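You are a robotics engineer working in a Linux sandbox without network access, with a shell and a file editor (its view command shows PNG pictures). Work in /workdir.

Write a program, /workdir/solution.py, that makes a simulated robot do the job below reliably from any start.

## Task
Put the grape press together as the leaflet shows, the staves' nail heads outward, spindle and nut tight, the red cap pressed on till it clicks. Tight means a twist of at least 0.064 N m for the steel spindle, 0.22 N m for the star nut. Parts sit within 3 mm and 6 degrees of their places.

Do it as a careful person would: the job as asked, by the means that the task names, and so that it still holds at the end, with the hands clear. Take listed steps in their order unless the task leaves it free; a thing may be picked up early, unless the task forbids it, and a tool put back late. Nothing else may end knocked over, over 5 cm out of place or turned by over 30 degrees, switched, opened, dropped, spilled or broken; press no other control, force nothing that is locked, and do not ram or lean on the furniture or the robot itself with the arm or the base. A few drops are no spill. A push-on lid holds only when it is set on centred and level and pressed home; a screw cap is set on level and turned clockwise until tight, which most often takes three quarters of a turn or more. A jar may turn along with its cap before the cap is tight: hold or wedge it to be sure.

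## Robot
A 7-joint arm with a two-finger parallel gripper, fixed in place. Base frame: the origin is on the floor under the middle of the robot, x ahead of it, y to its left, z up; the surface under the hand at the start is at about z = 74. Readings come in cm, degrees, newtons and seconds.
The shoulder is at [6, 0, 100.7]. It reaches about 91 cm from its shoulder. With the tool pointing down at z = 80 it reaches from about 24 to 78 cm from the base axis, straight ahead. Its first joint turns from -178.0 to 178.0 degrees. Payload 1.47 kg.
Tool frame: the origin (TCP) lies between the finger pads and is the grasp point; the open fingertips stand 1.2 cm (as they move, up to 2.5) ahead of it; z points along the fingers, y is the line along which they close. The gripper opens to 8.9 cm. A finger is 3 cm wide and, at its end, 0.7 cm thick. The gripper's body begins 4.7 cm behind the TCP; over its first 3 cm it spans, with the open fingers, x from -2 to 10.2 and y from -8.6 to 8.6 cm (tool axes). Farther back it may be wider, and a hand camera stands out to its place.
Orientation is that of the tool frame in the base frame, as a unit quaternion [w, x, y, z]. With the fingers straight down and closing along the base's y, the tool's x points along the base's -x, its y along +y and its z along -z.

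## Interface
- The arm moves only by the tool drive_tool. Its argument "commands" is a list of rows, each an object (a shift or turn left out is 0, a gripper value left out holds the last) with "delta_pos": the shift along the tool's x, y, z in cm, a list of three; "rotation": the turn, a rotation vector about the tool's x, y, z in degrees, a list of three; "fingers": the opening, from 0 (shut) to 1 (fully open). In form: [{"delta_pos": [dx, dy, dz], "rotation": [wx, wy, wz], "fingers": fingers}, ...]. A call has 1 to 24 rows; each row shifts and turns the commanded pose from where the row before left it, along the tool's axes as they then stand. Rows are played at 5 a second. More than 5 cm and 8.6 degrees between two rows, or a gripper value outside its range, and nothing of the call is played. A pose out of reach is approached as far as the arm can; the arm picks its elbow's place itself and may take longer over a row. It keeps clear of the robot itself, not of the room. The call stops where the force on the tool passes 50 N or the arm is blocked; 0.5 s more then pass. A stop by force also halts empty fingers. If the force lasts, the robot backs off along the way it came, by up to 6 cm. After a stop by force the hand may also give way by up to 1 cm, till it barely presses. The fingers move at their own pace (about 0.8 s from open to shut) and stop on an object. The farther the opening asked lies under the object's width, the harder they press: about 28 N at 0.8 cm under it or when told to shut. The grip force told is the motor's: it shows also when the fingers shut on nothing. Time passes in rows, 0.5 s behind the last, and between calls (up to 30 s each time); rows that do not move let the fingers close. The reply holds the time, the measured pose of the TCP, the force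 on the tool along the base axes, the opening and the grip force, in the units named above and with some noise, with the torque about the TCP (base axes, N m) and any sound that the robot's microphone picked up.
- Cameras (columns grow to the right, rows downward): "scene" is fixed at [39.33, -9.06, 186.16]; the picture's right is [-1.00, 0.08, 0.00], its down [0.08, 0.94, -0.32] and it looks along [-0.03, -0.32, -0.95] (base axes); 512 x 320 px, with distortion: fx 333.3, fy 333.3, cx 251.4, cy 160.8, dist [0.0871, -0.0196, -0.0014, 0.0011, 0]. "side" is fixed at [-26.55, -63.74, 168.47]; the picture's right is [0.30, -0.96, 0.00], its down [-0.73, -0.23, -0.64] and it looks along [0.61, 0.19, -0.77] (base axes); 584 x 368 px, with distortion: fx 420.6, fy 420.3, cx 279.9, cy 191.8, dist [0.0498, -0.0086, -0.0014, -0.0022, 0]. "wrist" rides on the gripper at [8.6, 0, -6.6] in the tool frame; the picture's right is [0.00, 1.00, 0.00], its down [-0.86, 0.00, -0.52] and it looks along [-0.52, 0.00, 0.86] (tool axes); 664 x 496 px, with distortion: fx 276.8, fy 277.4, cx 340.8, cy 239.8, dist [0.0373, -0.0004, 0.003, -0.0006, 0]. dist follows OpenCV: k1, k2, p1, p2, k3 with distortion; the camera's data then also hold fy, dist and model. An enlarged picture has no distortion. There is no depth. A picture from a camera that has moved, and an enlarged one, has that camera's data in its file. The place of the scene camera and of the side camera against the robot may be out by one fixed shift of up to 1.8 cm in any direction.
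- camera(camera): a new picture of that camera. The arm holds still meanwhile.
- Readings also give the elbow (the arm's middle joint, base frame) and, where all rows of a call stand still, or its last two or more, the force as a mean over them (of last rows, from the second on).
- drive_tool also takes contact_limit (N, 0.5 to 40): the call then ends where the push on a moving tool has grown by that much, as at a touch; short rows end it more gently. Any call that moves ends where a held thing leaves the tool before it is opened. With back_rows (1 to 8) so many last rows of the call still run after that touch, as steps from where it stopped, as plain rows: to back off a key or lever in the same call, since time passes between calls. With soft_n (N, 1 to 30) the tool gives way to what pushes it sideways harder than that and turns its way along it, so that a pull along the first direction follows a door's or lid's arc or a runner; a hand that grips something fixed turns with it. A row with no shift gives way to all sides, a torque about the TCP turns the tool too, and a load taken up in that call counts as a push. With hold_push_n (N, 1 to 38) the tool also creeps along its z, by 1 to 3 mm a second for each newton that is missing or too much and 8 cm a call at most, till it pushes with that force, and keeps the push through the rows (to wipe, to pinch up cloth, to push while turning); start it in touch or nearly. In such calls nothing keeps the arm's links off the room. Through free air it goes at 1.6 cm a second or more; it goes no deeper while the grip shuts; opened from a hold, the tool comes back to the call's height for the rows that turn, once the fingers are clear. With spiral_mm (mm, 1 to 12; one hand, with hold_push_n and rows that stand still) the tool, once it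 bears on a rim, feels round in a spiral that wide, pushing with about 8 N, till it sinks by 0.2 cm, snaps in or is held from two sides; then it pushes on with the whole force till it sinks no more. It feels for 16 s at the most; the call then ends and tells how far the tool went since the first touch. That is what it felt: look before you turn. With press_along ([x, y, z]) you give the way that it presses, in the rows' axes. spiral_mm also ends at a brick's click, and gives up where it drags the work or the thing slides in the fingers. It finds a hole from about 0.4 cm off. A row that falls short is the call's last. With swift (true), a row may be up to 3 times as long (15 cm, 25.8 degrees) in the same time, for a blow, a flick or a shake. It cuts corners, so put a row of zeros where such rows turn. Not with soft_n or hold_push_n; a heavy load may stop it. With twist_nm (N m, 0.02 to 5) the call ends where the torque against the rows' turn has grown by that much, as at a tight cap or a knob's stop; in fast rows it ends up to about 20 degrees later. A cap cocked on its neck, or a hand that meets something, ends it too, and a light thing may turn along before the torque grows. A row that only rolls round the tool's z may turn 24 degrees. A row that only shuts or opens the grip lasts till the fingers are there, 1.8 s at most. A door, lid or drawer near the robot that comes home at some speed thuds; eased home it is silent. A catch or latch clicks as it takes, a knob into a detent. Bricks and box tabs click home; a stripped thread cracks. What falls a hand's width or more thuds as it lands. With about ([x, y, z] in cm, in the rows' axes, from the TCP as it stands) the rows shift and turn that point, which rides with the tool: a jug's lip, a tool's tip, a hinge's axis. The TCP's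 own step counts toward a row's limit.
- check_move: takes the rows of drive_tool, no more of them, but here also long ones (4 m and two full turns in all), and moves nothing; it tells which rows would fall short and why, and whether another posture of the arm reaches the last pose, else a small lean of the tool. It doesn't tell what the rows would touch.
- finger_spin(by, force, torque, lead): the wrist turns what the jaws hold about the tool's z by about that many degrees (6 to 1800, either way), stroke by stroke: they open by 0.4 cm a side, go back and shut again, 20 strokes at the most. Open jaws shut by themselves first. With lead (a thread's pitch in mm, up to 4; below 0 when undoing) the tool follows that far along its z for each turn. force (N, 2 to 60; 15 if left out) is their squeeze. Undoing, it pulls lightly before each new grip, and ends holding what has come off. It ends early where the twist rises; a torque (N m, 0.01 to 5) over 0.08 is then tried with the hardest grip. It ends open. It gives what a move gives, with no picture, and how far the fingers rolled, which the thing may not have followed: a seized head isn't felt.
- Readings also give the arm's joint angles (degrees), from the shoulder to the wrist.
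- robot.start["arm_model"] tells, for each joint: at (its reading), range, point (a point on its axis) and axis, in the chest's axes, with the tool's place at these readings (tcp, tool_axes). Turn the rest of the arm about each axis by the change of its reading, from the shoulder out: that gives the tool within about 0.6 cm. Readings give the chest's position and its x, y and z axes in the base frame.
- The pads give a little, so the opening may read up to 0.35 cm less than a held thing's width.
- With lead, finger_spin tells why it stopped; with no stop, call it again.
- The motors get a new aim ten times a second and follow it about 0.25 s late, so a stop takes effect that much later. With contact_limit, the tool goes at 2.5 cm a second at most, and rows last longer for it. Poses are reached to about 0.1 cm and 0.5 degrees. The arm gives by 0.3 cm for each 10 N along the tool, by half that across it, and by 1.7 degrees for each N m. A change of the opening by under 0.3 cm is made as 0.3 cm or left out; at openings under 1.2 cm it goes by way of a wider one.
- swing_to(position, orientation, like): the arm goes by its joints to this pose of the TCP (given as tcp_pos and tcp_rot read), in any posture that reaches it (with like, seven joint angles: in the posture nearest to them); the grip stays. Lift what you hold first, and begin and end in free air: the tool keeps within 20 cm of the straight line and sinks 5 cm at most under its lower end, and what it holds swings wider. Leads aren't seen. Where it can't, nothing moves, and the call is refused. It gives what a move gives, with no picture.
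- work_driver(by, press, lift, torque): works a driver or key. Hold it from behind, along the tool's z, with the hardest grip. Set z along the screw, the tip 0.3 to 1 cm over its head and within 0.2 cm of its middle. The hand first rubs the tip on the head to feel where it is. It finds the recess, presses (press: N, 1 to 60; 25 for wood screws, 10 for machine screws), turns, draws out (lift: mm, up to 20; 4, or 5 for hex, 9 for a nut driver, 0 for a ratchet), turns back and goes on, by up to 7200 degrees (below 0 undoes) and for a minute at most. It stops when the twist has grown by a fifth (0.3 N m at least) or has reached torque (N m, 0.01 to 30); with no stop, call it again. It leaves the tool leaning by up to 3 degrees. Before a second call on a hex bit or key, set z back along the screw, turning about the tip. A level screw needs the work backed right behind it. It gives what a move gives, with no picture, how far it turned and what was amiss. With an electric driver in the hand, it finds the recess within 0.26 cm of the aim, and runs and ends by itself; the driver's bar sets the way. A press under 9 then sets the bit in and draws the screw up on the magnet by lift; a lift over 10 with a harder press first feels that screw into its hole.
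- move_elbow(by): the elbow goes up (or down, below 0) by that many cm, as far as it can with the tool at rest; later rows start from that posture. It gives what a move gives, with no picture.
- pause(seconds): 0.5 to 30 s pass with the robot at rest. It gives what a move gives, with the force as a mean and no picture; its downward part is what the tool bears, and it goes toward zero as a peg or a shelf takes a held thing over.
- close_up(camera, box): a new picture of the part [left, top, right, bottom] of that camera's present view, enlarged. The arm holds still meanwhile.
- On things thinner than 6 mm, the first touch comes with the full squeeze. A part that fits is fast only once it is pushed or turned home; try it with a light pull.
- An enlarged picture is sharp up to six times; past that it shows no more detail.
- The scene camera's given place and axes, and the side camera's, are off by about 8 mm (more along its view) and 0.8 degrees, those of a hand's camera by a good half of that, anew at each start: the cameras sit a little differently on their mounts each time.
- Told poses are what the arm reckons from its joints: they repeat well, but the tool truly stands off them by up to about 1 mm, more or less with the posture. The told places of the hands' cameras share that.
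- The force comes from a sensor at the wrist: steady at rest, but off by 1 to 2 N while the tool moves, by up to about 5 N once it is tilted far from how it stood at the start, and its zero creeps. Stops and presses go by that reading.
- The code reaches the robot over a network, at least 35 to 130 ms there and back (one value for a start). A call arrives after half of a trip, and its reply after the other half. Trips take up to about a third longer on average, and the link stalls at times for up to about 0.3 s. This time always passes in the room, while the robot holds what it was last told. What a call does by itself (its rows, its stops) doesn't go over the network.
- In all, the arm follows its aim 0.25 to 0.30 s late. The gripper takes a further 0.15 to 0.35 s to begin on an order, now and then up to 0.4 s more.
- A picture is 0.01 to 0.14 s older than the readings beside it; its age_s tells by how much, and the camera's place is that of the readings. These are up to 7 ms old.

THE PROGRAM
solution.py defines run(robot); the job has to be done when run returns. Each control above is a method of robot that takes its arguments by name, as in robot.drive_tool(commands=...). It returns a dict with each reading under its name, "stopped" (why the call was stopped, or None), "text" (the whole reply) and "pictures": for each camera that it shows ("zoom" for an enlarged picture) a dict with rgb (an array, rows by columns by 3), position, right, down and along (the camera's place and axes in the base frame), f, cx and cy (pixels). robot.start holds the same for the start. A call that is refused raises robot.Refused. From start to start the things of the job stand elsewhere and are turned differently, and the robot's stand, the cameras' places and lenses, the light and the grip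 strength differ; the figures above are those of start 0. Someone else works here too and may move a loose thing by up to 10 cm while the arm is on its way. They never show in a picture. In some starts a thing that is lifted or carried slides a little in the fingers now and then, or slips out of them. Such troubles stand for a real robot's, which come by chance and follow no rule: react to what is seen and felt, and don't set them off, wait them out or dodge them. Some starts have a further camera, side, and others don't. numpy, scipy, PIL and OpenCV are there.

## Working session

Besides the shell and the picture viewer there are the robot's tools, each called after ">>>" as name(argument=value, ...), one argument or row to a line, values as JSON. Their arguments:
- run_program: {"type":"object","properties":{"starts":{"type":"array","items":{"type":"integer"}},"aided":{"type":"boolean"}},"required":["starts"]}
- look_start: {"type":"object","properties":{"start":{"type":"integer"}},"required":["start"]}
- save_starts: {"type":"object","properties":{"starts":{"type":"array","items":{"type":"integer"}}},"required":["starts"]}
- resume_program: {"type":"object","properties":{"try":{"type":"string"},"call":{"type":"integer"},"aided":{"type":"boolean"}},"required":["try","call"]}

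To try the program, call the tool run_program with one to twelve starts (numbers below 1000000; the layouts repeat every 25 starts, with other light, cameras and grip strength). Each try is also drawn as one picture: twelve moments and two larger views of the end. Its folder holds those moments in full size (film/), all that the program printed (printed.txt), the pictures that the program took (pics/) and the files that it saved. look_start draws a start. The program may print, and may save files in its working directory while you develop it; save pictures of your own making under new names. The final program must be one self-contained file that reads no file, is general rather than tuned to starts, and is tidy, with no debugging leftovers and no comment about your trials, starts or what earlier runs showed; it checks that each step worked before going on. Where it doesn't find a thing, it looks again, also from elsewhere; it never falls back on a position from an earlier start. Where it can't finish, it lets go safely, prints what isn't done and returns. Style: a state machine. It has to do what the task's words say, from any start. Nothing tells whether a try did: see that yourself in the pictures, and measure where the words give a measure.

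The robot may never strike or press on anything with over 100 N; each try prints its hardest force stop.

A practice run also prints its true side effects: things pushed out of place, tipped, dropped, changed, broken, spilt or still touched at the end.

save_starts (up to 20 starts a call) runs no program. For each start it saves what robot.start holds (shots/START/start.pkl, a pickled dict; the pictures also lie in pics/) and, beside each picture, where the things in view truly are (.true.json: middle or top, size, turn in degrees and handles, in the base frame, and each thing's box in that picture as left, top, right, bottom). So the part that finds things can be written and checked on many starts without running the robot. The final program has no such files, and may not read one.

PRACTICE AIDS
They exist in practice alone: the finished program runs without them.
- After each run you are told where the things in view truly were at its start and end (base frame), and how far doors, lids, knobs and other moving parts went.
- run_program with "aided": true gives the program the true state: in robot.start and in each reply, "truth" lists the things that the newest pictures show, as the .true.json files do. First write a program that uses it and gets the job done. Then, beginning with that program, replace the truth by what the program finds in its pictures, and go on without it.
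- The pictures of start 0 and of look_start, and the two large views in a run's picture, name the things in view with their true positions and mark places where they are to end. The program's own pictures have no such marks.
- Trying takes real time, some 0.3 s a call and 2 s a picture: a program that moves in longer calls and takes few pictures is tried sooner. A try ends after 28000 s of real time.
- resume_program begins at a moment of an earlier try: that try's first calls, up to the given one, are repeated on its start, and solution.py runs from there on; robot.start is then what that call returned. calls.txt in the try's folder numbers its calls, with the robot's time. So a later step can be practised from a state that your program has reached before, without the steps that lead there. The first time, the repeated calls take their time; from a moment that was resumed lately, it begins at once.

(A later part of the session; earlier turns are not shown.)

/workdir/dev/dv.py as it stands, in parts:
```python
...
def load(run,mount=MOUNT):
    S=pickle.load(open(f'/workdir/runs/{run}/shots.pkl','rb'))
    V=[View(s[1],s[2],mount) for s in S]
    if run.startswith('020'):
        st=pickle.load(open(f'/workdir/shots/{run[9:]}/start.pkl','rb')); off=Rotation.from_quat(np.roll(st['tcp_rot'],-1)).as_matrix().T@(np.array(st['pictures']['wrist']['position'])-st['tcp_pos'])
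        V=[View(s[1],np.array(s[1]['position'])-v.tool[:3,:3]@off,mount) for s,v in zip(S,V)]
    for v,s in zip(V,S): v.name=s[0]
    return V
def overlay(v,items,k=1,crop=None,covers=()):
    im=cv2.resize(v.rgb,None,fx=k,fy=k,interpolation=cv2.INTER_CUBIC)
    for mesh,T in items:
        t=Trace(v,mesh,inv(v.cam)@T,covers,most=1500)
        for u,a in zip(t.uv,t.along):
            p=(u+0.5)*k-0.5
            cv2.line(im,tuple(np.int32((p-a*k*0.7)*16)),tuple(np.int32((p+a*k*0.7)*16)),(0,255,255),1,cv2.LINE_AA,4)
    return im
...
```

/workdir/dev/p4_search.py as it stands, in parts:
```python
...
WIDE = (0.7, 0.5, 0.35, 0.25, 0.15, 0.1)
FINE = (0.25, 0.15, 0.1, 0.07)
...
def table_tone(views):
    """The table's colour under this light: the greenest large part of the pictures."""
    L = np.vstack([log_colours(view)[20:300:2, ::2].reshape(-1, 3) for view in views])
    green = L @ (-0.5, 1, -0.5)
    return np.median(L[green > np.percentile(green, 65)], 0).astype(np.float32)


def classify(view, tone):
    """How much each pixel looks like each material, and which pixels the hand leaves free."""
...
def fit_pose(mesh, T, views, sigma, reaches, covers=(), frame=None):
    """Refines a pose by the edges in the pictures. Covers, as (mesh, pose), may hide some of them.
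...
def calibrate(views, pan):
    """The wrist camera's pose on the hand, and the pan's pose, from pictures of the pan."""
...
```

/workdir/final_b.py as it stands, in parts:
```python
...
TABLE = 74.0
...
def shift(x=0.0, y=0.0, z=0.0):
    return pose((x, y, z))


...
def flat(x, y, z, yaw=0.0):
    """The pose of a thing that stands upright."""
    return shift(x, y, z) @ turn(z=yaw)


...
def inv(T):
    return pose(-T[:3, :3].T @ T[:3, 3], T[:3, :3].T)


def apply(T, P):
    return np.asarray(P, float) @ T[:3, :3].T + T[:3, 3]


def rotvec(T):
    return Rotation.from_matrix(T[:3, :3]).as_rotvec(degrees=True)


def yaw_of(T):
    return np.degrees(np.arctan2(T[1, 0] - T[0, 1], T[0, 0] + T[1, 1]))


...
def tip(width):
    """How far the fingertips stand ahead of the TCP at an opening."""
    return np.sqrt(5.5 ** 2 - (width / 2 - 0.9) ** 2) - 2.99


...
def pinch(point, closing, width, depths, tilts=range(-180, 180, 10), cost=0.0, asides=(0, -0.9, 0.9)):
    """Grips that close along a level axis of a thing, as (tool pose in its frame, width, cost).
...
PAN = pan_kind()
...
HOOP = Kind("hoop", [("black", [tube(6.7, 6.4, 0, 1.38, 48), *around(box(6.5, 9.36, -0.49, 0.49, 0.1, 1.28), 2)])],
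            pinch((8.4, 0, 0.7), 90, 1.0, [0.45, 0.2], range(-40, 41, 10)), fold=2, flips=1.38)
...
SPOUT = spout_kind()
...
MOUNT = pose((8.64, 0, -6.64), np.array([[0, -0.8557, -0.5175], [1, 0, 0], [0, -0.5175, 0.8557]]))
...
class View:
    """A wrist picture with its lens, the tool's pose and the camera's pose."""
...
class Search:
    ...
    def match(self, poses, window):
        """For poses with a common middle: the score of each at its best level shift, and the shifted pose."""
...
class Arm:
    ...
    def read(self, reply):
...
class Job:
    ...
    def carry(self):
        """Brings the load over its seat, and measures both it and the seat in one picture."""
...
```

```bash
cd /workdir; grep -n -A22 "^def tip\|^def hand_boxes" dev/p*.py | cut -c1-150 | head -60; grep -n -A12 "^def pinch" dev/p*.py | cut -c1-150; grep -n "^MOUNT" -A2 dev/p*.py; python - <<'E'
import json,numpy as np
np.set_printoptions(precision=2,suppress=True)
d='runs/047_start299/pics/'
c=np.array([53.05,37.05,74]); a=np.radians(-50); R=np.array([[np.cos(a),-np.sin(a),0],[np.sin(a),np.cos(a),0],[0,0,1]])
print(json.load(open(d+'734_wrist.json')))
for n in (734,740,746,752,758,765,771,777,827,834):
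    j=json.load(open(d+f'{n}_wrist.json')); al,dn,p=map(np.array,(j['along'],j['down'],j['position']))
    z=0.856*al-0.517*dn; x=-0.517*al-0.856*dn
    t=p-8.6*x+6.6*z
    print(n,(t-c)@R,'z',z@R,'body corner',(t-2*x-4.7*z-c)@R)
E
grep -h "approach spout" runs/03[5-9]_*/log.txt runs/04*/log.txt 2>/dev/null | cut -d' ' -f4- | head -40
```

```text
dev/p2_parts.py:3:def tip(width):
dev/p2_parts.py-4-    """How far the fingertips stand ahead of the TCP at an opening."""
dev/p2_parts.py-5-    return np.sqrt(5.5 ** 2 - (width / 2 - 0.9) ** 2) - 2.99
dev/p2_parts.py-6-
dev/p2_parts.py-7-
dev/p2_parts.py:8:def hand_boxes(width):
dev/p2_parts.py-9-    """The hand and wrist as boxes (x0, x1, y0, y1, z0, z1) in the tool frame."""
dev/p2_parts.py-10-    w, t = width / 2, tip(width)
dev/p2_parts.py-11-    finger = [(1.5, 0.7, t - 0.8, t), (1.5, 1.45, t - 7, t - 0.75), (1.2, 2.4, -7, t - 4.4),
dev/p2_parts.py-12-              (1.0, 3.5, -7.5, t - 5.2), (0.9, min(5.3, 8.7 - w), -10, t - 5.85)]
dev/p2_parts.py-13-    return np.array([(-x, x, *sorted((s * w, s * (w + u))), z0, z1) for x, u, z0, z1 in finger for s in (-1, 1)] + [
dev/p2_parts.py-14-        (-2.1, 3.3, -5.2, 5.2, -16, -4.6), (-2.8, 3.3, -5.2, 5.2, -16, -7), (-5.5, -2, -1.7, 1.7, -11.7, -7.8),
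dev/p2_parts.py-15-        (7.3, 10.9, -1.4, 1.4, -9.5, -5.8), (3, 9, -1.8, 1.8, -16, -9.7), (-5, 5, -5, 5, -36, -14)])
dev/p2_parts.py-16-
dev/p2_parts.py-17-
dev/p2_parts.py-18-def hand_mesh(width):
dev/p2_parts.py-19-    """What the wrist camera sees of the hand, a little larger than it is."""
dev/p2_parts.py-20-    return Mesh([], [box(*b[:4] + (-0.1, 0.1, -0.03, 0.03), max(b[4], -8), b[5] + 0.1) for b in hand_boxes(width)[:11]])
dev/p2_parts.py-21-
dev/p2_parts.py-22-
dev/p2_parts.py-23-def pinch(point, closing, width, depths, tilts=range(-180, 180, 10), cost=0.0, asides=(0, -0.9, 0.9)):
dev/p2_parts.py-24-    """Grips that close along a level axis of a thing, as (tool pose in its frame, width, cost).
dev/p2_parts.py-25-
dev/p2_parts.py-26-    The point lies on the pads, one of the depths behind the fingertips and one of the asides from
dev/p2_parts.py-27-    their middle. At tilt 0 the fingers point down the thing's z; the first depth is the best.
dev/p2_parts.py-28-    """
dev/p2_parts.py-29-    grips = []
dev/p2_parts.py-30-    for side in (0, 180):
dev/p2_parts.py:23:def pinch(point, closing, width, depths, tilts=range(-180, 180, 10), cost=0.0, asides=(0, -0.9, 0.9)):
dev/p2_parts.py-24-    """Grips that close along a level axis of a thing, as (tool pose in its frame, width, cost).
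dev/p2_parts.py-25-
dev/p2_parts.py-26-    The point lies on the pads, one of the depths behind the fingertips and one of the asides from
dev/p2_parts.py-27-    their middle. At tilt 0 the fingers point down the thing's z; the first depth is the best.
dev/p2_parts.py-28-    """
dev/p2_parts.py-29-    grips = []
dev/p2_parts.py-30-    for side in (0, 180):
dev/p2_parts.py-31-        for tilt in tilts:
dev/p2_parts.py-32-            for k, depth in enumerate(depths):
dev/p2_parts.py-33-                for aside in asides:
dev/p2_parts.py-34-                    G = (flat(*point, closing - 90 + side) @ turn(y=tilt) @ DOWN
dev/p2_parts.py-35-                         @ shift(aside, 0, depth - tip(width)))
dev/p3_view.py:3:MOUNT = pose((8.64, 0, -6.64), np.array([[0, -0.8557, -0.5175], [1, 0, 0], [0, -0.5175, 0.8557]]))
dev/p3_view.py-4-
dev/p3_view.py-5-
{'position': [66.52, 21.02, 101.62], 'right': [-0.7625, -0.6469, 0.0024], 'down': [-0.5516, 0.6521, 0.52], 'along': [-0.338, 0.3952, -0.8542], 'f': 276.8, 'cx': 340.8, 'cy': 239.8, 'fy': 277.4, 'dist': [0.0373, -0.0004, 0.003, -0.0006, 0], 'model': 'radial', 'age_s': 0.033}
734 [12.32 -0.05 21.05] z [-0. -0. -1.] body corner [10.33 -0.05 25.76]
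740 [12.36 -0.   21.17] z [ 0.03  0.   -1.  ] body corner [10.2  -0.02 25.8 ]
746 [12.28 -0.03 21.18] z [ 0.04  0.   -1.  ] body corner [10.08 -0.04 25.79]
752 [12.18  0.01 21.13] z [ 0.04  0.   -1.  ] body corner [10.01 -0.   25.76]
758 [12.25  0.11 21.3 ] z [ 0.03  0.   -1.  ] body corner [10.11  0.1  25.93]
765 [12.22  0.12 21.26] z [ 0.04  0.   -1.  ] body corner [10.05  0.11 25.88]
771 [11.99 -0.03 21.24] z [ 0.04  0.01 -1.  ] body corner [ 9.82 -0.05 25.86]
777 [12.21  0.1  21.23] z [ 0.03  0.   -1.  ] body corner [10.07  0.1  25.86]
827 [12.45  0.05 21.19] z [-0. -0. -1.] body corner [10.45  0.06 25.89]
834 [12.45 -0.03 13.73] z [ 0.01 -0.   -1.  ] body corner [10.41 -0.04 18.41]
spout w2.5 o4.1 take [-24.  84.  77.  35. -13.  21.] leave [-63.  45.  77.   2. -37.  87.] -> table22
spout w2.5 o4.1 take [-65.  45.  77.  -2.  23.  85.] leave [-51.  63.  83.  -0.   0.  83.] -> pan
spout w3.0~ o3.8 take [ 26.  80.  78.  26.   9. 130.] leave [  7.  44.  78. -26.  -9. -50.] -> table22
spout w2.5 o4.1 take [  7.  43.  78. -10. -22. -52.] leave [-5. 61. 83.  0.  0. 90.] -> pan
spout w7.2~ o8.0 take [53. 81. 77. 36. -1.  2.] leave [ 40.  43.  77.  17.  32. -62.] -> table22
spout w2.5 o4.1 take [41. 43. 78. -3.  1. 11.] leave [31. 43. 78. -3.  0.  1.] -> table22
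spout w2.5 o4.1 take [ 31.  44.  77. -23.   1.   2.] leave [36. 63. 83. -0.  0. 79.] -> pan
spout w3.0~ o4.6 take [ 64.  81.  78.  27. -14.  54.] leave [32. 48. 78. 31. -1. 29.] -> table22
spout w2.5 o4.1 take [ 32.  51.  77. -22.   5.  23.] leave [56. 54. 83.  0.  0. 99.] -> pan
spout w2.5 o4.1 take [ 60.  76.  77.  12. -13.  47.] leave [31. 42. 77. 17. -0.  1.] -> table22
spout w2.5 o4.1 take [ 31.  44.  77. -23.   0.   1.] leave [37. 61. 83. -0.  0. 86.] -> pan
spout w5.6 o7.2 take [29. 75. 78. 16. 16. 33.] leave [-3. 41. 78. 20.  1. -3.] -> table0
spout w2.5 o4.1 take [-6. 42. 77. -2. 23. 85.] leave [  8.  63.  83.  -0.  -0. -80.] -> pan
spout w7.2~ o8.8 take [53. 82. 77. 31.  0. -1.] leave [ 37.  43.  77.  22.  16. -40.] -> table22
spout w2.5 o4.1 take [ 36.  44.  77. -18.  13.  36.] leave [36. 63. 83. -0.  0. 79.] -> pan
spout w3.0~ o4.6 take [ 63.  81.  78.  27. -14.  54.] leave [32. 48. 78. 31. -1. 29.] -> table22
spout w2.5 o4.1 take [ 32.  51.  77. -21.  10.  25.] leave [56. 54. 83.  0.  0. 99.] -> pan
spout w2.5 o4.1 take [ 60.  76.  77.  12. -13.  47.] leave [28. 43. 77. 17.  1. -2.] -> table22
spout w2.5 o4.1 take [ 28.  44.  77. -23.  -1.  -2.] leave [37. 61. 83. -0.  0. 86.] -> pan
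spout w2.5 o4.1 take [ 28.  75.  77.  17.  41. -58.] leave [  9.  63.  83.  -3. -20. 100.] -> pan
spout w2.5 o3.3 take [57. 73. 77.  7. -2. 16.] leave [33. 48. 77.  6. -4. 33.] -> table22
spout w2.5 o4.1 take [ 33.  47.  77. -19.  12.  33.] leave [35. 62. 83. -0.  0. 83.] -> pan
spout w2.5 o4.1 take [  82.   40.   77.   16.  -16. -134.] leave [37. 60. 83. -0.  0. 89.] -> pan
spout w2.5 o4.1 take [ 89.  66.  78.  -2.  -1. -28.] leave [34. 44. 78. -3.  0.  4.] -> table22
spout w2.5 o4.1 take [ 34.  45.  77. -23.   1.   4.] leave [44. 61. 83. -0.  0. 89.] -> pan
spout w2.5 o4.1 take [ 22.  33.  77. -17. -15. -40.] leave [-15.  55.  83.  -0.   0.  82.] -> pan
spout w2.5 o4.1 take [36. 66. 78. -3. -1. 46.] leave [-6. 41. 78. -3. -0. -6.] -> table22
spout w2.5 o4.1 take [ -5.  41.  77. -23.  -2.  -6.] leave [-6. 63. 83. -0.  0. 86.] -> pan
spout w2.5 o4.1 take [  95.   58.   77.    8.  -21. -111.] leave [47. 61. 83. -0.  0. 87.] -> pan
spout w2.5 o4.1 take [62. 45. 79. 12. -2. 55.] leave [26. 64. 83. -0.  0. 69.] -> pan
spout w2.5 o4.1 take [30. 72. 78.  4. -6. 52.] leave [-13.  44.  78.   7.   2. -13.] -> table22
spout w2.5 o4.1 take [-13.  45.  77. -22.  -5. -13.] leave [-6. 62. 83. -0.  0. 82.] -> pan
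spout w2.5 o4.1 take [ 19.  66.  77. -11.   4.  26.] leave [-23.  65.  83.   4.  -9.  67.] -> pan
spout w2.5 o4.1 take [ 64.  38.  77.  17.  15. 138.] leave [27. 62. 83. -0.  0. 76.] -> pan
spout w2.5 o4.1 take [-24.  84.  77.  35. -14.  21.] leave [-57.  43.  77.   2.  37. -87.] -> table22
spout w2.5 o4.1 take [-54.  43.  77.  -2. -23. -85.] leave [-51.  63.  83.  -0.   0.  83.] -> pan
spout w2.5 o4.1 take [ 64.  38.  77.  17.  15. 138.] leave [27. 62. 83. -0.  0. 76.] -> pan
spout w2.5 o3.3 take [56. 73. 77.  7. -2. 15.] leave [35. 45. 77. -1. -7. 95.] -> table22
spout w2.5 o4.1 take [36. 45. 77.  3. 23. 97.] leave [35. 62. 83. -0.  0. 83.] -> pan
spout w3.0~ o3.8 take [ 26.  80.  78.  26.   9. 130.] leave [-11.  49.  78. -27.  -3. -38.] -> table22
```

```bash
cd /workdir; cat dev/p3_view.py; sed -n 1,60p dev/p4_search.py | head -5; grep -n "^def \|^class " dev/p4_search.py; cat dev/dv.py | head -40
```

```text
# ---------------------------------------------------------------- pictures and edge fitting

MOUNT = pose((8.64, 0, -6.64), np.array([[0, -0.8557, -0.5175], [1, 0, 0], [0, -0.5175, 0.8557]]))


def fill(points, mesh, eye, shape):
    """A mask of the mesh's triangles that face the eye, its corners being at the given pixels (NaN: out of sight)."""
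    mask = np.zeros(shape, np.uint8)
    facing = (((eye - mesh.V[mesh.F[:, 0]]) * mesh.N).sum(1) > 0) & ~np.isnan(points[mesh.F, 0]).any(1)
    for corners in np.round(np.clip(points[mesh.F[facing]], -4000, 4000) * 16).astype(np.int32):
        cv2.fillConvexPoly(mask, corners, 1, shift=4)
    return mask


class View:
    """A wrist picture with its lens, the tool's pose and the camera's pose."""

    def __init__(self, pic, tcp, mount=MOUNT, opening=8.9):
        self.rgb = pic["rgb"]
        self.soft = cv2.GaussianBlur(np.sqrt(self.rgb.astype(np.float32) + 8) * 16, (0, 0), 0.9)
        self.h, self.w = self.rgb.shape[:2]
        self.f = np.array([pic["f"], pic.get("fy", pic["f"])], float)
        self.c = np.array([pic["cx"], pic["cy"]], float)
        self.dist = np.array(pic.get("dist", np.zeros(5)), float)
        axes = np.array([pic["right"], pic["down"], pic["along"]], float).T
        self.tool = pose(tcp, Rotation.from_matrix(axes @ MOUNT[:3, :3].T).as_matrix())
        self.cam, self.hand, self.colours = self.tool @ mount, hand_mesh(opening), None

    def pixels(self, Q):
        """Pixel places of points given in the camera's axes."""
        xy = Q[..., :2] / np.maximum(Q[..., 2:], 1e-3)
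        k1, k2, p1, p2, _ = self.dist
        x, y = np.clip(xy[..., 0], -3, 3), np.clip(xy[..., 1], -3, 3)
        r2 = x * x + y * y
        g = 1 + k1 * r2 + k2 * np.minimum(r2, 2) ** 2
        xd = x * g + 2 * p1 * x * y + p2 * (r2 + 2 * x * x)
        yd = y * g + 2 * p2 * x * y + p1 * (r2 + 2 * y * y)
        return np.stack([xd, yd], -1) * self.f + self.c

    def project(self, P):
        return self.pixels(apply(inv(self.cam), P))

    def inside(self, uv, margin=2):
        return ((uv >= margin) & (uv <= np.array([self.w, self.h]) - 1 - margin)).all(-1)

    def on_level(self, uv, z):
        """Where the rays through pixels meet the level z."""
        K = np.array([[self.f[0], 0, self.c[0]], [0, self.f[1], self.c[1]], [0, 0, 1]])
        xy = cv2.undistortPoints(np.array(uv, float).reshape(-1, 1, 2), K, self.dist)[:, 0]
        d = np.c_[xy, np.ones(len(xy))] @ self.cam[:3, :3].T
        return self.cam[:3, 3] + d * ((z - self.cam[2, 3]) / np.minimum(d[:, 2:], -1e-3))

    def silhouette(self, mesh, T):
        Q = apply(inv(self.cam) @ T, mesh.V)
        points = np.where(Q[:, 2:] > 0.5, self.pixels(Q), np.nan)
        return fill(points, mesh, apply(inv(T), self.cam[:3, 3]), (self.h, self.w))

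    def sample(self, image, uv):
        uv = uv.astype(np.float32)
        return cv2.remap(image, uv[..., 0], uv[..., 1], cv2.INTER_LINEAR, borderMode=cv2.BORDER_REPLICATE)


class Trace:
    """Points along the visible edges of a mesh in one view, and where the picture shows those edges."""

    def __init__(self, view, mesh, T, covers=(), most=500):
        """T is the mesh's pose in the camera's axes; covers are (mesh, pose) pairs in the same axes."""
        self.view, self.mesh, self.T = view, mesh, T
        eye = inv(T)[:3, 3]
        E = mesh.edges(eye)
        ends = apply(T, mesh.V[E])
        px = view.pixels(ends)
        length = np.linalg.norm(px[:, 1] - px[:, 0], axis=1) * (ends[..., 2].min(1) > 1)
        count = np.ceil(length / max(5.0, length.sum() / (2 * most)) - 0.25).astype(int)
        k = np.repeat(np.arange(len(E)), count)
        t = ((np.arange(len(k)) - np.repeat(np.cumsum(count) - count, count) + 0.5) / count[k])[:, None]
        P = mesh.V[E[k, 0]] * (1 - t) + mesh.V[E[k, 1]] * t
        Q = apply(T, P)
        ok = view.inside(view.pixels(Q), 4)
        ok[ok] = ~mesh.hides(eye, P[ok])
        for other, U in covers:
            ok[ok] = ~other.hides(inv(U)[:3, 3], apply(inv(U), Q[ok]))
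        self.P, self.uv = P[ok], view.pixels(Q[ok])
        self.along = unit(px[k[ok], 1] - px[k[ok], 0])
        self.across = self.along[:, ::-1] * (1, -1)
        self.scale = view.f[0] / np.median(Q[ok, 2]) if ok.any() else 1.0

    def search(self, reach):
        """Finds a clear edge within `reach` cm across each point. A long reach trusts the outline most."""
        coarse = reach > 0.3
        self.reach = max(2.5, reach * self.scale)
        n = int(np.ceil(self.reach)) + 2
        self.found, self.weight = self.uv.copy(), np.zeros(len(self.uv))
        if not len(self.uv):
            return self
        steps = np.arange(-n, n + 1)
        line = self.uv[:, None] + steps[None, :, None] * self.across[:, None]
        tone = sum(self.view.sample(self.view.soft, line + s * self.along[:, None]) for s in (-1.5, 0, 1.5)) / 3
        g = np.linalg.norm(tone[:, 2:] - tone[:, :-2], axis=2) / 2
        left, mid, right = g[:, :-2], g[:, 1:-1], g[:, 2:]
        offset = steps[2:-2] + 0.5 * (right - left) / np.maximum(2 * mid - left - right, 1e-6)
        peak = (mid > left) & (mid >= right) & (mid > 1.6)
        strength = np.minimum(mid, 25) if coarse else np.sqrt(np.minimum(mid, 14))
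        merit = peak * strength * np.exp((-1 if coarse else -2) * np.clip(offset / self.reach, -3, 3) ** 2)
        rows, best = np.arange(len(merit)), merit.argmax(1)
        hit = merit[rows, best] > 0
        self.found = self.uv + np.where(hit, offset[rows, best], 0)[:, None] * self.across
        self.weight = hit * np.minimum(mid[rows, best] / 8, 1)
        if coarse:
            view = self.view
            mask = fill(view.pixels(apply(self.T, self.mesh.V)), self.mesh, inv(self.T)[:3, 3], (view.h, view.w))
            inner = view.sample(mask, self.uv[:, None] + self.across[:, None] * np.array([[-3], [3]])).min(1) > 0
            self.weight[inner] *= 0.1
        return self

    def errors(self, T):
        return ((self.view.pixels(apply(T, self.P)) - self.found) * self.across).sum(1)

    def share(self, T):
        """The share of the points that lie on an edge of the picture when the mesh has this pose."""
        matching = (np.abs(self.errors(T)) < max(1.2, 0.04 * self.scale)) & (self.weight > 0)
        return float(matching.sum() / max(len(self.P), 25))


def fit_edges(sigma, scene, reaches, most=500):
    """Fits parameters, zero at first and spread by sigma, so that meshes match the pictures' edges.

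    scene(x) lists (view, mesh, pose in the camera's axes, covers). Returns x and the share of
    matching edge points for each entry.
    """
    sigma = np.asarray(sigma, float)
    x, free = np.zeros(len(sigma)), np.nonzero(sigma)[0]
    for reach in reaches:
        traces = [Trace(*entry, most=most).search(reach) for entry in scene(x)]
        weight = np.concatenate([t.weight for t in traces])
        width = np.concatenate([np.full(len(t.weight), max(0.6, t.reach / (2 if reach > 0.3 else 3))) for t in traces])

        def errors(y):
            return np.concatenate([t.errors(entry[2]) for t, entry in zip(traces, scene(y))])

        e = errors(x)
        J = np.stack([(errors(x + 1e-3 * (np.arange(len(x)) == i)) - e) / 1e-3 for i in free], 1)
        step = np.zeros(len(free))
        for _ in range(5):
            w = 0.15 * weight / (1 + ((e + J @ step) / width) ** 2) ** 2 / width ** 2
            H = J.T @ (J * w[:, None]) + np.diag(sigma[free] ** -2.0)
            step = -np.linalg.solve(H, J.T @ (w * e) + x[free] / sigma[free] ** 2)
        x[free] += step
    return x, [t.share(entry[2]) for t, entry in zip(traces, scene(x))]


# ---------------------------------------------------------------- finding things by colour and outline

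MARKS = np.array([(9, 0, 8), (-9, 0, 8), (0, 9, 8), (0, -9, 8), (0, 0, 0)])
WIDE = (0.7, 0.5, 0.35, 0.25, 0.15, 0.1)
FINE = (0.25, 0.15, 0.1, 0.07)
8:def ramp(x, a, b):
12:def log_colours(view):
16:def table_tone(views):
23:def classify(view, tone):
43:def plane_grid(middle, half, scale, z):
49:def table_outline(views):
62:def find_leaflet(views, pan, bearing):
82:class Search:
225:def leaders(kind, rated, count):
234:def fit_pose(mesh, T, views, sigma, reaches, covers=(), frame=None):
249:def in_sight(P, view, covers):
257:def colour_share(kind, T, view, covers=()):
263:def nail_score(kind, T, views, covers):
275:def thread_score(kind, T, views, covers):
287:def calibrate(views, pan):
import sys,pickle,os
D='/workdir/dev/'
for _f in sorted(os.listdir(D)):
    if _f[0]=='p' and _f[1].isdigit() and _f.endswith('.py'): exec(compile(open(D+_f).read(),D+_f,'exec'))
from mont import mont
np.set_printoptions(precision=3,suppress=True,linewidth=200)
def load(run,mount=MOUNT):
    S=pickle.load(open(f'/workdir/runs/{run}/shots.pkl','rb'))
    V=[View(s[1],s[2],mount) for s in S]
    if run.startswith('020'):
        st=pickle.load(open(f'/workdir/shots/{run[9:]}/start.pkl','rb')); off=Rotation.from_quat(np.roll(st['tcp_rot'],-1)).as_matrix().T@(np.array(st['pictures']['wrist']['position'])-st['tcp_pos'])
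        V=[View(s[1],np.array(s[1]['position'])-v.tool[:3,:3]@off,mount) for s,v in zip(S,V)]
    for v,s in zip(V,S): v.name=s[0]
    return V
def overlay(v,items,k=1,crop=None,covers=()):
    im=cv2.resize(v.rgb,None,fx=k,fy=k,interpolation=cv2.INTER_CUBIC)
    for mesh,T in items:
        t=Trace(v,mesh,inv(v.cam)@T,covers,most=1500)
        for u,a in zip(t.uv,t.along):
            p=(u+0.5)*k-0.5
            cv2.line(im,tuple(np.int32((p-a*k*0.7)*16)),tuple(np.int32((p+a*k*0.7)*16)),(0,255,255),1,cv2.LINE_AA,4)
    return im
def fit_shape(build,par,free,groups,mount_sigma=0,reaches=(.4,.3,.2,.12,.08,.05,.04,.04),verbose=True,psig=(1,1,0,0,0,5)):
    """groups: list of dict(views, T, name); build(name,par)->Mesh"""
    from scipy.optimize import least_squares
    ng=len(groups); x=np.zeros(len(free)+6*ng+6)
    sig=np.r_[[0.3]*len(free),np.concatenate([g.get('sig',psig) for g in groups]),np.ones(6)*mount_sigma]
    fr=np.nonzero(sig)[0]
    def state(x):
        p=dict(par); p.update({k:par[k]+x[i] for i,k in enumerate(free)})
        out=[];cache={}
        for gi,g in enumerate(groups):
            if g['name'] not in cache: cache[g['name']]=build(g['name'],p)
            m=cache[g['name']]; T=g['T']@nudge(x[len(free)+6*gi:])
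            for v in g['views']: out.append((v,m,inv(v.cam@nudge(x[-6:]))@T))
        return p,out
    for reach in reaches:
        tr=[Trace(*e,most=800).search(reach) for e in state(x)[1]]
        def err(x):
            o=[]
```

```bash
cd /workdir; sed -n 230,309p dev/p4_search.py; cat > dev/t64.py <<'E'
from dv import *
import json,glob
def views(run,ns,width=8.9):
    d=f'/workdir/runs/{run}/pics/'; out=[]
    for n in ns:
        j=json.load(open(d+f'{n:03d}_wrist.json')); j['rgb']=cv2.imread(d+f'{n:03d}_wrist.png')[...,::-1].copy()
        R=np.array([j['right'],j['down'],j['along']]).T@MOUNT[:3,:3].T
        out.append(View(j,np.array(j['position'])-R@MOUNT[:3,3],MOUNT,width))
    return out
if __name__=='__main__':
    run='047_start299'
    ns=sorted(int(os.path.basename(f).split('_')[0]) for f in glob.glob(f'/workdir/runs/{run}/pics/*_wrist.png')); print(ns[:12])
    V=views(run,ns[1:7]); tone=table_tone(V[:3]); V=[classify(v,tone) for v in V]
    m,pan=calibrate(V,flat(53.05,37.05,TABLE,-50)); print(pan[:3,3],yaw_of(pan),(inv(MOUNT)@m)[:3,3],rotvec(inv(MOUNT)@m))
    G=[g for g in pinch((1.9,0,0.75),90,2.5,[0.7],(0,),asides=(0,))]
    ims=[]
    for n in (734,740,746,777,827):
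        v=views(run,[n],2.3)[0]; v.cam=v.tool@m
        g=[g[0] for g in G if g[0][0,0]>0][0]
        start=v.tool@inv(g); pads=v.tool@shift(z=tip(2.3)-0.6)
        for sig,reach in (((0.25,0.03,0.1,0.7,3,0.7),FINE),((0.25,0.03,0.3,0.7,3,0.7),FINE),((0.3,0.03,0.3,0.7,3,0.7),WIDE+FINE[-1:]),((0.3,0.03,0.3,0.7,0.5,0.7),WIDE+FINE[-1:])):
            T,s=fit_pose(SPOUT.mesh,start,[v],sig,reach,frame=pads)
            D=inv(pads)@T@inv(start)@pads; print(n,sig,round(s,2),D[:3,3],rotvec(D).round(1))
            if n in(734,827): ims.append(overlay(v,[(SPOUT.mesh,T)],4)[210*4:360*4,290*4:400*4])
    cv2.imwrite('/workdir/tmp/m.png',np.vstack([np.hstack(ims[:4]),np.hstack(ims[4:])])[...,::-1])
E
cd dev; python t64.py
```

```text
            poses.append(T)
    return poses


def fit_pose(mesh, T, views, sigma, reaches, covers=(), frame=None):
    """Refines a pose by the edges in the pictures. Covers, as (mesh, pose), may hide some of them.

    Sigma is in the axes of `frame`, or in the base axes about the thing's middle.
    Returns the pose and the share of its edges that the pictures bear out.
    """
    frame = shift(*apply(T, mesh.centre())) if frame is None else frame
    local = inv(frame) @ T
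    eyes = [inv(view.cam) for view in views]
    hiding = [[(other, eye @ U) for other, U in [(view.hand, view.tool), *covers]] for view, eye in zip(views, eyes)]
    x, shares = fit_edges(sigma, lambda y: [(view, mesh, eye @ frame @ nudge(y) @ local, hidden)
                                            for view, eye, hidden in zip(views, eyes, hiding)], reaches)
    return frame @ nudge(x) @ local, float(np.mean(sorted(shares)[len(shares) // 2:]))


def in_sight(P, view, covers):
    """Those of the points that lie in a picture and are not hidden."""
    P = P[view.inside(view.project(P))]
    for other, U in [(view.hand, view.tool), *covers]:
        P = P[~other.hides(apply(inv(U), view.cam[:3, 3]), apply(inv(U), P))]
    return P


def colour_share(kind, T, view, covers=()):
    """How much of the thing's visible surface has its colour in a picture."""
    P = in_sight(apply(T, kind.dots[::len(kind.dots) // 400 + 1]), view, covers)
    return float(view.sample(view.colours[kind.colour], view.project(P)[None]).mean()) if len(P) > 5 else 0.0


def nail_score(kind, T, views, covers):
    """From -1 to 1: whether the pictures show nail heads where a thing in this pose turns them to the camera."""
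    scores = []
    for view in views if kind.nails else ():
        for p in in_sight(apply(T, kind.nails), view, covers):
            if unit(p - view.cam[:3, 3]) @ T[:3, 1] > 0.3:
                head, wood = (view.sample(view.soft, view.project(p + circle(r, 8) @ T[:3, (0, 2)].T)[None])[0]
                              for r in (0.1, 0.5))
                scores.append(2 * ramp(np.linalg.norm(np.median(head, 0) - np.median(wood, 0)), 12, 35) - 1)
    return sum(scores) / max(len(scores), 2)


def thread_score(kind, T, views, covers):
    """From -1 to 1: whether the spindle is darker where this pose has its long thread than at its other end."""
    scores = []
    for view in views if kind is SPINDLE else ():
        ends = [in_sight(apply(T, [(0, 0, z) for z in np.arange(low, low + 3.5, 0.25)]), view, covers)
                for low in (1.5, 10.5)]
        if min(map(len, ends)) > 3 and abs(unit(ends[0][0] - view.cam[:3, 3]) @ T[:3, 2]) < 0.85:
            shank, thread = (view.sample(view.rgb, view.project(P)[None]).mean() + 1 for P in ends)
            scores.append(np.clip(4 * np.log(shank / thread), -1, 1))
    return sum(scores) / max(len(scores), 2)


def calibrate(views, pan):
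    """The wrist camera's pose on the hand, and the pan's pose, from pictures of the pan."""
    sightings = []
    for view in views:
        start = Search(PAN, [view]).match([pan], 2.5)[0][1]
        ray = unit(apply(start, (0, 0, 7)) - view.cam[:3, 3])
        T, share = max((fit_pose(PAN.mesh, shift(*ray * d) @ start, [view], (1, 1, 1, 0.7, 0.7, 2), WIDE)
                        for d in (-1.4, -0.7, 0, 0.7, 1.4)), key=lambda f: f[1])
        if share > 0.62:
            sightings.append((view.tool, apply(inv(view.cam) @ T, MARKS)))

    if len(sightings) < 4:
        return None

    def errors(x):
        marks = apply(pan @ flat(x[6], x[7], 0, x[8]), MARKS)
        gaps = [apply(tool @ MOUNT @ nudge(x), seen) - marks for tool, seen in sightings]
        return np.r_[np.ravel(gaps) / 0.08, x[:6] / 0.5]

    x = least_squares(errors, np.zeros(9), loss="soft_l1").x
    return MOUNT @ nudge(x), pan @ flat(x[6], x[7], 0, x[8])


[0, 6, 10, 14, 19, 23, 27, 42, 45, 50, 61, 140]
[52.982 37.    74.   ] -49.58445535293086 [-0.443  0.225 -0.825] [ 0.1   -0.034  0.007]
734 (0.25, 0.03, 0.1, 0.7, 3, 0.7) 0.37 [ 0.112 -0.001  0.023] [-0.  -1.4 -0. ]
734 (0.25, 0.03, 0.3, 0.7, 3, 0.7) 0.44 [ 0.066 -0.002  0.119] [-0.  -2.1 -0. ]
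734 (0.3, 0.03, 0.3, 0.7, 3, 0.7) 0.55 [ 0.137 -0.002  0.289] [ 0. -1.  0.]
734 (0.3, 0.03, 0.3, 0.7, 0.5, 0.7) 0.57 [0.155 0.003 0.285] [ 0.  0. -0.]
740 (0.25, 0.03, 0.1, 0.7, 3, 0.7) 0.41 [0.148 0.005 0.03 ] [-0.  -0.6 -0.1]
740 (0.25, 0.03, 0.3, 0.7, 3, 0.7) 0.41 [0.062 0.004 0.15 ] [-0.  -1.3 -0. ]
740 (0.3, 0.03, 0.3, 0.7, 3, 0.7) 0.56 [ 0.161 -0.     0.237] [ 0.  -1.6  0. ]
740 (0.3, 0.03, 0.3, 0.7, 0.5, 0.7) 0.57 [0.152 0.002 0.299] [-0.  0. -0.]
746 (0.25, 0.03, 0.1, 0.7, 3, 0.7) 0.38 [0.15  0.007 0.029] [ 0.   0.1 -0.2]
746 (0.25, 0.03, 0.3, 0.7, 3, 0.7) 0.43 [0.057 0.003 0.201] [ 0.  -0.1 -0. ]
746 (0.3, 0.03, 0.3, 0.7, 3, 0.7) 0.5 [0.174 0.002 0.211] [-0.  -1.8 -0. ]
746 (0.3, 0.03, 0.3, 0.7, 0.5, 0.7) 0.53 [0.146 0.004 0.302] [-0.  0. -0.]
777 (0.25, 0.03, 0.1, 0.7, 3, 0.7) 0.37 [0.137 0.003 0.031] [-0.  -0.8 -0. ]
777 (0.25, 0.03, 0.3, 0.7, 3, 0.7) 0.44 [0.06  0.003 0.163] [-0.  -1.2 -0. ]
777 (0.3, 0.03, 0.3, 0.7, 3, 0.7) 0.61 [0.196 0.003 0.267] [ 0.  -0.5 -0. ]
777 (0.3, 0.03, 0.3, 0.7, 0.5, 0.7) 0.62 [0.218 0.003 0.264] [ 0. -0. -0.]
827 (0.25, 0.03, 0.1, 0.7, 3, 0.7) 0.77 [0.071 0.003 0.036] [ 0.1  1.2 -0.1]
827 (0.25, 0.03, 0.3, 0.7, 3, 0.7) 0.77 [-0.01   0.01   0.116] [ 0.1  0.9 -0.2]
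827 (0.3, 0.03, 0.3, 0.7, 3, 0.7) 0.79 [0.027 0.007 0.089] [ 0.1  0.9 -0.2]
827 (0.3, 0.03, 0.3, 0.7, 0.5, 0.7) 0.7 [0.162 0.004 0.045] [ 0.1 -0.1 -0.1]
```

```bash
cd /workdir/dev; cat > t65.py <<'E'
from t64 import *
run='047_start299'
V=views(run,[6,10,14,19,23,27]); tone=table_tone(V[:3]); V=[classify(v,tone) for v in V]
m,pan=calibrate(V,flat(53.05,37.05,TABLE,-50))
G=[g for g in pinch((1.9,0,0.75),90,2.5,[0.7],(0,),asides=(0,))]
g=[g[0] for g in G if g[0][0,0]>0][0]
ims=[]
for n in (734,740,746,752,758,765,771,777,827):
    v=views(run,[n],2.3)[0]; v.cam=v.tool@m
    start=v.tool@inv(g); pads=v.tool@shift(z=tip(2.3)-0.6)
    T,s=max((fit_pose(SPOUT.mesh,pads@shift(z=d)@inv(pads)@start,[v],(0.4,0.03,0.3,1,6,1),WIDE+FINE[-1:],frame=pads) for d in (0,0.25,0.45,0.7)),key=lambda f:f[1])
    P,sp=fit_pose(PAN.mesh,pan,[v],(0.5,0.5,0.03,0.05,0.05,2),FINE,[(SPOUT.mesh,T)],pan)
    D=inv(pads)@T@inv(start)@pads
    print(n,round(s,2),D[:3,3],rotvec(D).round(1),'pan',round(sp,2),'peg tip',apply(inv(P)@T,(0,0,-1.75)),'tail',apply(inv(P)@T,(-1,0,0)),rotvec(inv(P)@T).round(1))
    if n in(734,740,746,827): ims.append(overlay(v,[(SPOUT.mesh,T),(HOOP.mesh,P@shift(z=14.2))],4)[200*4:400*4,280*4:400*4])
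cv2.imwrite('/workdir/tmp/m.png',np.hstack(ims)[...,::-1])
E
python t65.py
```

```text
734 0.77 [0.152 0.008 0.681] [-0.1  3.7 -0.2] pan 0.62 peg tip [10.724 -0.046 15.917] tail [ 9.617 -0.041 17.601] [-0.2 -3.6  0.1]
740 0.66 [0.127 0.008 0.698] [ 0.   3.7 -0.2] pan 0.62 peg tip [10.912  0.005 15.958] tail [ 9.744  0.    17.601] [ 0.1 -5.7  0. ]
746 0.61 [0.082 0.008 0.735] [ 0.   3.5 -0.3] pan 0.63 peg tip [10.819 -0.028 15.932] tail [ 9.643 -0.026 17.569] [ 0.1 -5.9 -0.2]
752 0.63 [ 0.141 -0.001  0.382] [0.  2.  0.1] pan 0.61 peg tip [10.677  0.058 16.291] tail [ 9.552  0.064 17.964] [ 0.2 -4.2 -0.5]
758 0.78 [0.131 0.009 0.587] [ 0.   5.4 -0.1] pan 0.62 peg tip [10.853  0.132 16.158] tail [ 9.643  0.137 17.77 ] [ 0.  -7.2 -0.3]
765 0.71 [0.078 0.01  0.662] [-0.   5.2 -0.3] pan 0.61 peg tip [10.778  0.159 16.044] tail [ 9.563  0.167 17.651] [ 0.2 -7.4 -0.7]
771 0.74 [0.163 0.007 0.571] [ 0.   5.5 -0.2] pan 0.63 peg tip [10.68   0.038 16.106] tail [ 9.455  0.042 17.707] [ 0.3 -7.7 -0.7]
777 0.77 [0.17  0.006 0.552] [ 0.   5.5 -0.1] pan 0.63 peg tip [10.879  0.151 16.119] tail [ 9.667  0.162 17.729] [ 0.1 -7.2 -0.8]
827 0.78 [0.026 0.008 0.09 ] [ 0.2  1.  -0.3] pan 0.64 peg tip [10.615  0.059 16.732] tail [ 9.586  0.056 18.464] [-0.  -1.   0.2]
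```

View /workdir/tmp/m.png

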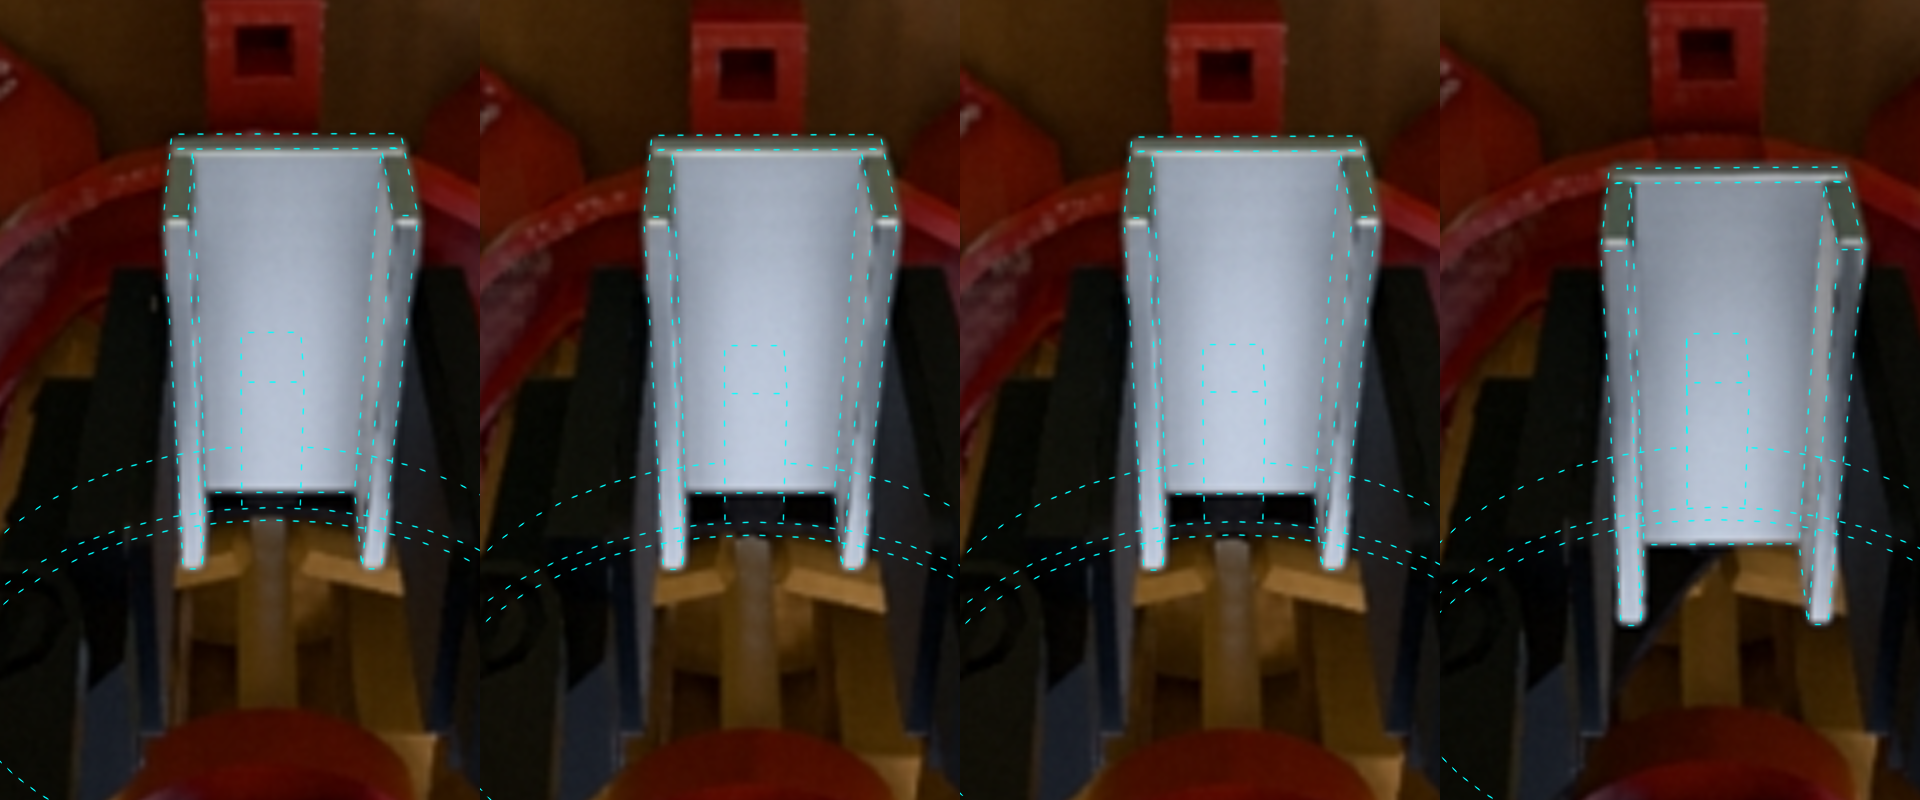

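```bash
cd /workdir; nproc; ls -d runs/*/meta.pkl | cut -d/ -f2 | cut -d_ -f1 | uniq -c | tr '\n' ' '; cat dev/lb.py | head -30; sed -n 1,30p dev/t61.py; grep -n -A8 "carry" runs/045_start279/log.txt | head -40 | cut -c1-160
```

```text
2
      8 021       3 022      11 023       6 024       6 025       6 026       4 028       6 029       8 030      12 031      12 032      12 033       3 036      10 037      10 038       4 039      12 040       1 044      12 045 import sys,re
r,k=sys.argv[1],sys.argv[2].split(',')
on=False;n=0;last=''
for l in open(f'/workdir/runs/{r}/log.txt'):
    m=re.match(r'\d+/\d+ \[(\d+)\]',l)
    if m: on=m.group(1) in k
    if not on: continue
    if 'r0.70' in l: n+=1; continue
    if ' pic ' in l: l='      pic '+l.split()[1]+'\n'
    l=re.sub(r'stopped in row (\d+): the force on the tool changed.*?\[',r'touch [',l)
    l=re.sub(r' M \[.*','',l); l=re.sub(r'/\d+ \[\d+\]','',l)
    if l.strip().split()[-1] in('choose','prepare'): continue
    print(re.sub(r' +',' ',l.strip()),end=' | ' if not m or True else '\n')
    if m and ('carry' in l or 'approach' in l): print()
"""How a dropped part would be fetched from random places and ways of lying: t61.py KIND n [old]"""
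from t59 import *
from t28 import dry
from collections import Counter
from multiprocessing import Pool
name,n=sys.argv[1],int(sys.argv[2]); kind=KINDS[name]
if len(sys.argv)>3: kind.grips=[g for g in kind.grips if g[1]!=1.13]
def one(seed):
    rng=np.random.default_rng(seed); job=job251(); w=job.world
    k=max(i for i,s in enumerate(job.steps) if s.kind is kind)
    for t in w.parts:
        if t in job.done[k:]: t.put(None)
    job.done=job.done[:k]
    for seat in job.steps[len(job.done):k]:
        t=next(t for t in w.parts if t.kind is seat.kind and t not in job.done); t.put(shift(z=-seat.travel)@seat.frame@seat.places[0],w.pan); job.done.append(t)
    if not job.done: job.done=[]; job.arrange=job.next_step
    th=next(t for t in w.parts if t.kind is kind and t not in job.done); th.put(None); P=w.points()
    while True:
        r=rng.integers(len(kind.rests)); b,d=np.radians(rng.uniform(8,36)),rng.uniform(62,86)
        T=flat(6+d*np.cos(b),d*np.sin(b),TABLE,rng.uniform(0,360))@kind.rests[r]
        if w.on_table(T[:3,3])>5 and KDTree(P[:,:2]).query(apply(T,kind.dots)[:,:2])[0].min()>.4 and w.level(T[:3,3])==TABLE: break
    th.put(T); job.examined=th; t=time.time()
    return int(r),round(d),dry(job,k+1),round(time.time()-t)
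with Pool(2) as p: R=p.map(one,range(n),1)
print(name,Counter(('ok%d'%len(o) if not o[-1][:2].isupper() else o[-1][:7]) for r,d,o,t in R))
for r,d,o,t in R:
    if o[-1][:2].isupper() or '-v' in os.environ.get('V',''): print('  ',r,d,o,t)
24:87/119 [0] carry w 1.15 F [ 0.3 -0.1 -1.5]
25-      pic 10 err [0. 0. 0.] q [ -6  13  21 102  -5  65 -80]
26-      fit spindle r0.25 s0.67 [0.   0.02 0.02] [-0.  -0.2 -0. ]
27-      fit pan+ r0.25 s0.81 [0.11 0.04 0.  ] [ 0.   0.  -0.1]
28-96/133 [0] lower 
29-      stop stopped in row 10: the force on the tool changed by as much as was asked; the commanded pose now lies on the r  [57.93 11.35 94.19] F [0.5, 0.0, -
30-99/137 [0] start_thread [-0.04  0.05 -0.05] F [ 0.5  0.  -2.2]
31-      stop stopped in row 4: the force on the tool changed by as much as was asked; the commanded pose now lies on the ro  [57.93 11.43 94.1 ] F [-3.6, 1.2, 
32-109/152 [0] release [-0.03  0.14 -0.14] F [-8.5  2.   1. ]
--
50:258/345 [1] carry w 2.21 F [ 0.  -0.1 -0.7]
51-      pic 13 err [0. 0. 0.] q [  6 -13   6 138  10  19 -12]
52-      fit drain grid r0.25 s0.82 [-0.1   0.05  0.09] [-0.3 -0.1 -0.2]
53-      fit pan+ r0.25 s0.82 [ 0.04  0.08 -0.  ] [0.  0.  0.2]
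54-262/352 [1] lower 
55-      stop stopped in row 11: the force on the tool changed by as much as was asked; the commanded pose now lies on the r  [56.76 11.   99.44] F [-0.5, -0.3,
56-266/358 [1] lower [-0.01 -0.06]
57-      stop stopped in row 3: the force on the tool changed by as much as was asked; the commanded pose now lies on the ro  [56.77 11.04 99.52] F [-0.3, -0.4,
58-268/362 [1] feel [ 0.02 -0.02 13.73] F [-0.3 -0.4 -0.4]
--
132:396/538 [2] carry w 1.2 F [-0.3  0.  -0.3]
133-      pic 29 err [0. 0. 0.] q [ 48  35  12  95 -10  38 -86]
134-      fit pressing board r0.25 s0.77 [-0.08  0.03  0.08] [-0.2 -0.6 -0.1]
135-407/557 [2] lower 
136-      stop stopped in row 12: the force on the tool changed by as much as was asked; the commanded pose now lies on the r  [40.53 54.96 80.4 ] F [-0.1, -0.1
137-411/562 [2] release [0.06 0.04 0.04] F [-0.1 -0.1  0.7]
138-412/563 [2] check 
139-414/565 [2] choose 
140-414/565 [2] next_step 
--
153:458/659 [2] carry w 3.99 F [-0.2 -0.3 -0.3]
154-      pic 34 err [0. 0. 0.] q [-22  28   0 109  -1  40   8]
155-      fit pressing board r0.25 s0.78 [-0.17  0.02  0.07] [-0.   0.9  0.1]
156-460/664 [2] lower 
157-      stop stopped in row 13: the force on the tool changed by as much as was asked; the commanded pose now lies on the r  [ 58.51 -21.47  77.26] F [-0.3, -
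158-465/671 [2] release [-0.01 -0.05 -0.04] F [-0.3 -0.1  0.9]
159-466/673 [2] check 
160-467/674 [2] choose 
161-467/674 [2] next_step 
--
```

```bash
cd /workdir/dev; cat > t66.py <<'E'
from dv import *
import glob,re
from collections import defaultdict
rows=[]
for d in sorted(glob.glob('/workdir/runs/0[34]*/log.txt')):
    L=open(d).read().split('\n'); run=d.split('/')[-2]; first=True
    for i,l in enumerate(L):
        if re.match(r'\d+/\d+ \[\d+\] grasp',l): first=True
        if not re.match(r'\d+/\d+ \[\d+\] carry',l): continue
        j=i+1
        while j<len(L) and not re.match(r'\d+/\d+ \[',L[j]): j+=1
        blk=L[i+1:j]; pics=[int(x.split()[1]) for x in blk if x.strip().startswith('pic ')]
        fits=[re.match(r'\s+fit (.*) r(\S+) s(\S+) ',x) for x in blk]; fits=[f for f in fits if f]
        if not pics or not fits or fits[0].group(1).endswith(('+','*')): continue
        k=j; out=[]
        while k<len(L) and not re.match(r'\d+/\d+ \[\d+\] (carry|choose|check|fasten|recover)',L[k]):
            m=re.match(r'\d+/\d+ \[\d+\] (\w+) ?(\[.*?\])?',L[k])
            if m and m.group(1)!='lower': out.append(m.group(1)+(m.group(2) or ''))
            k+=1
        rows.append(dict(run=run,pic=pics[0],kind=fits[0].group(1),share=float(fits[0].group(3)),first=first,out=out,n=len(fits))); first=False
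pickle.dump(rows,open('/workdir/tmp/carry.pkl','wb'))
by=defaultdict(list)
for r in rows:
    if r['first']: by[r['kind']].append(r)
for k,R in by.items():
    s=np.array([r['share'] for r in R]); bad=np.array([any(o.startswith('feel') for o in r['out']) for r in R])
    print(f'{k:15s}',len(R),'pct',np.percentile(s,(1,5,25,50)).round(2),' '.join(f'<{b}:{((s>=a)&(s<b)).sum()}/{(bad&(s>=a)&(s<b)).sum()}' for a,b in zip((0,.35,.45,.55,.65),(.35,.45,.55,.65,1.1))))
E
python t66.py
```

```text
spindle         103 pct [0.43 0.59 0.68 0.75] <0.35:0/0 <0.45:2/0 <0.55:0/0 <0.65:15/3 <1.1:86/9
drain grid      77 pct [0.43 0.8  0.87 0.89] <0.35:0/0 <0.45:1/0 <0.55:2/1 <0.65:0/0 <1.1:74/2
stave           637 pct [0.45 0.64 0.81 0.87] <0.35:4/1 <0.45:2/1 <0.55:8/0 <0.65:19/2 <1.1:604/41
hoop            64 pct [0.42 0.74 0.86 0.9 ] <0.35:1/0 <0.45:0/0 <0.55:1/0 <0.65:0/0 <1.1:62/0
thrust plate    70 pct [0.78 0.82 0.85 0.87] <0.35:0/0 <0.45:0/0 <0.55:0/0 <0.65:0/0 <1.1:70/1
star nut        81 pct [0.25 0.52 0.66 0.79] <0.35:2/0 <0.45:2/0 <0.55:2/0 <0.65:10/1 <1.1:65/0
pressing board  239 pct [0.17 0.36 0.74 0.8 ] <0.35:12/3 <0.45:1/1 <0.55:1/1 <0.65:9/3 <1.1:216/10
cup             62 pct [0.34 0.61 0.74 0.77] <0.35:1/1 <0.45:1/1 <0.55:0/0 <0.65:2/0 <1.1:58/0
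cap             98 pct [0.44 0.67 0.85 0.9 ] <0.35:0/0 <0.45:2/0 <0.55:0/0 <0.65:1/0 <1.1:95/8
spout           138 pct [0.4  0.55 0.73 0.78] <0.35:2/2 <0.45:0/0 <0.55:5/1 <0.65:9/2 <1.1:122/2
```

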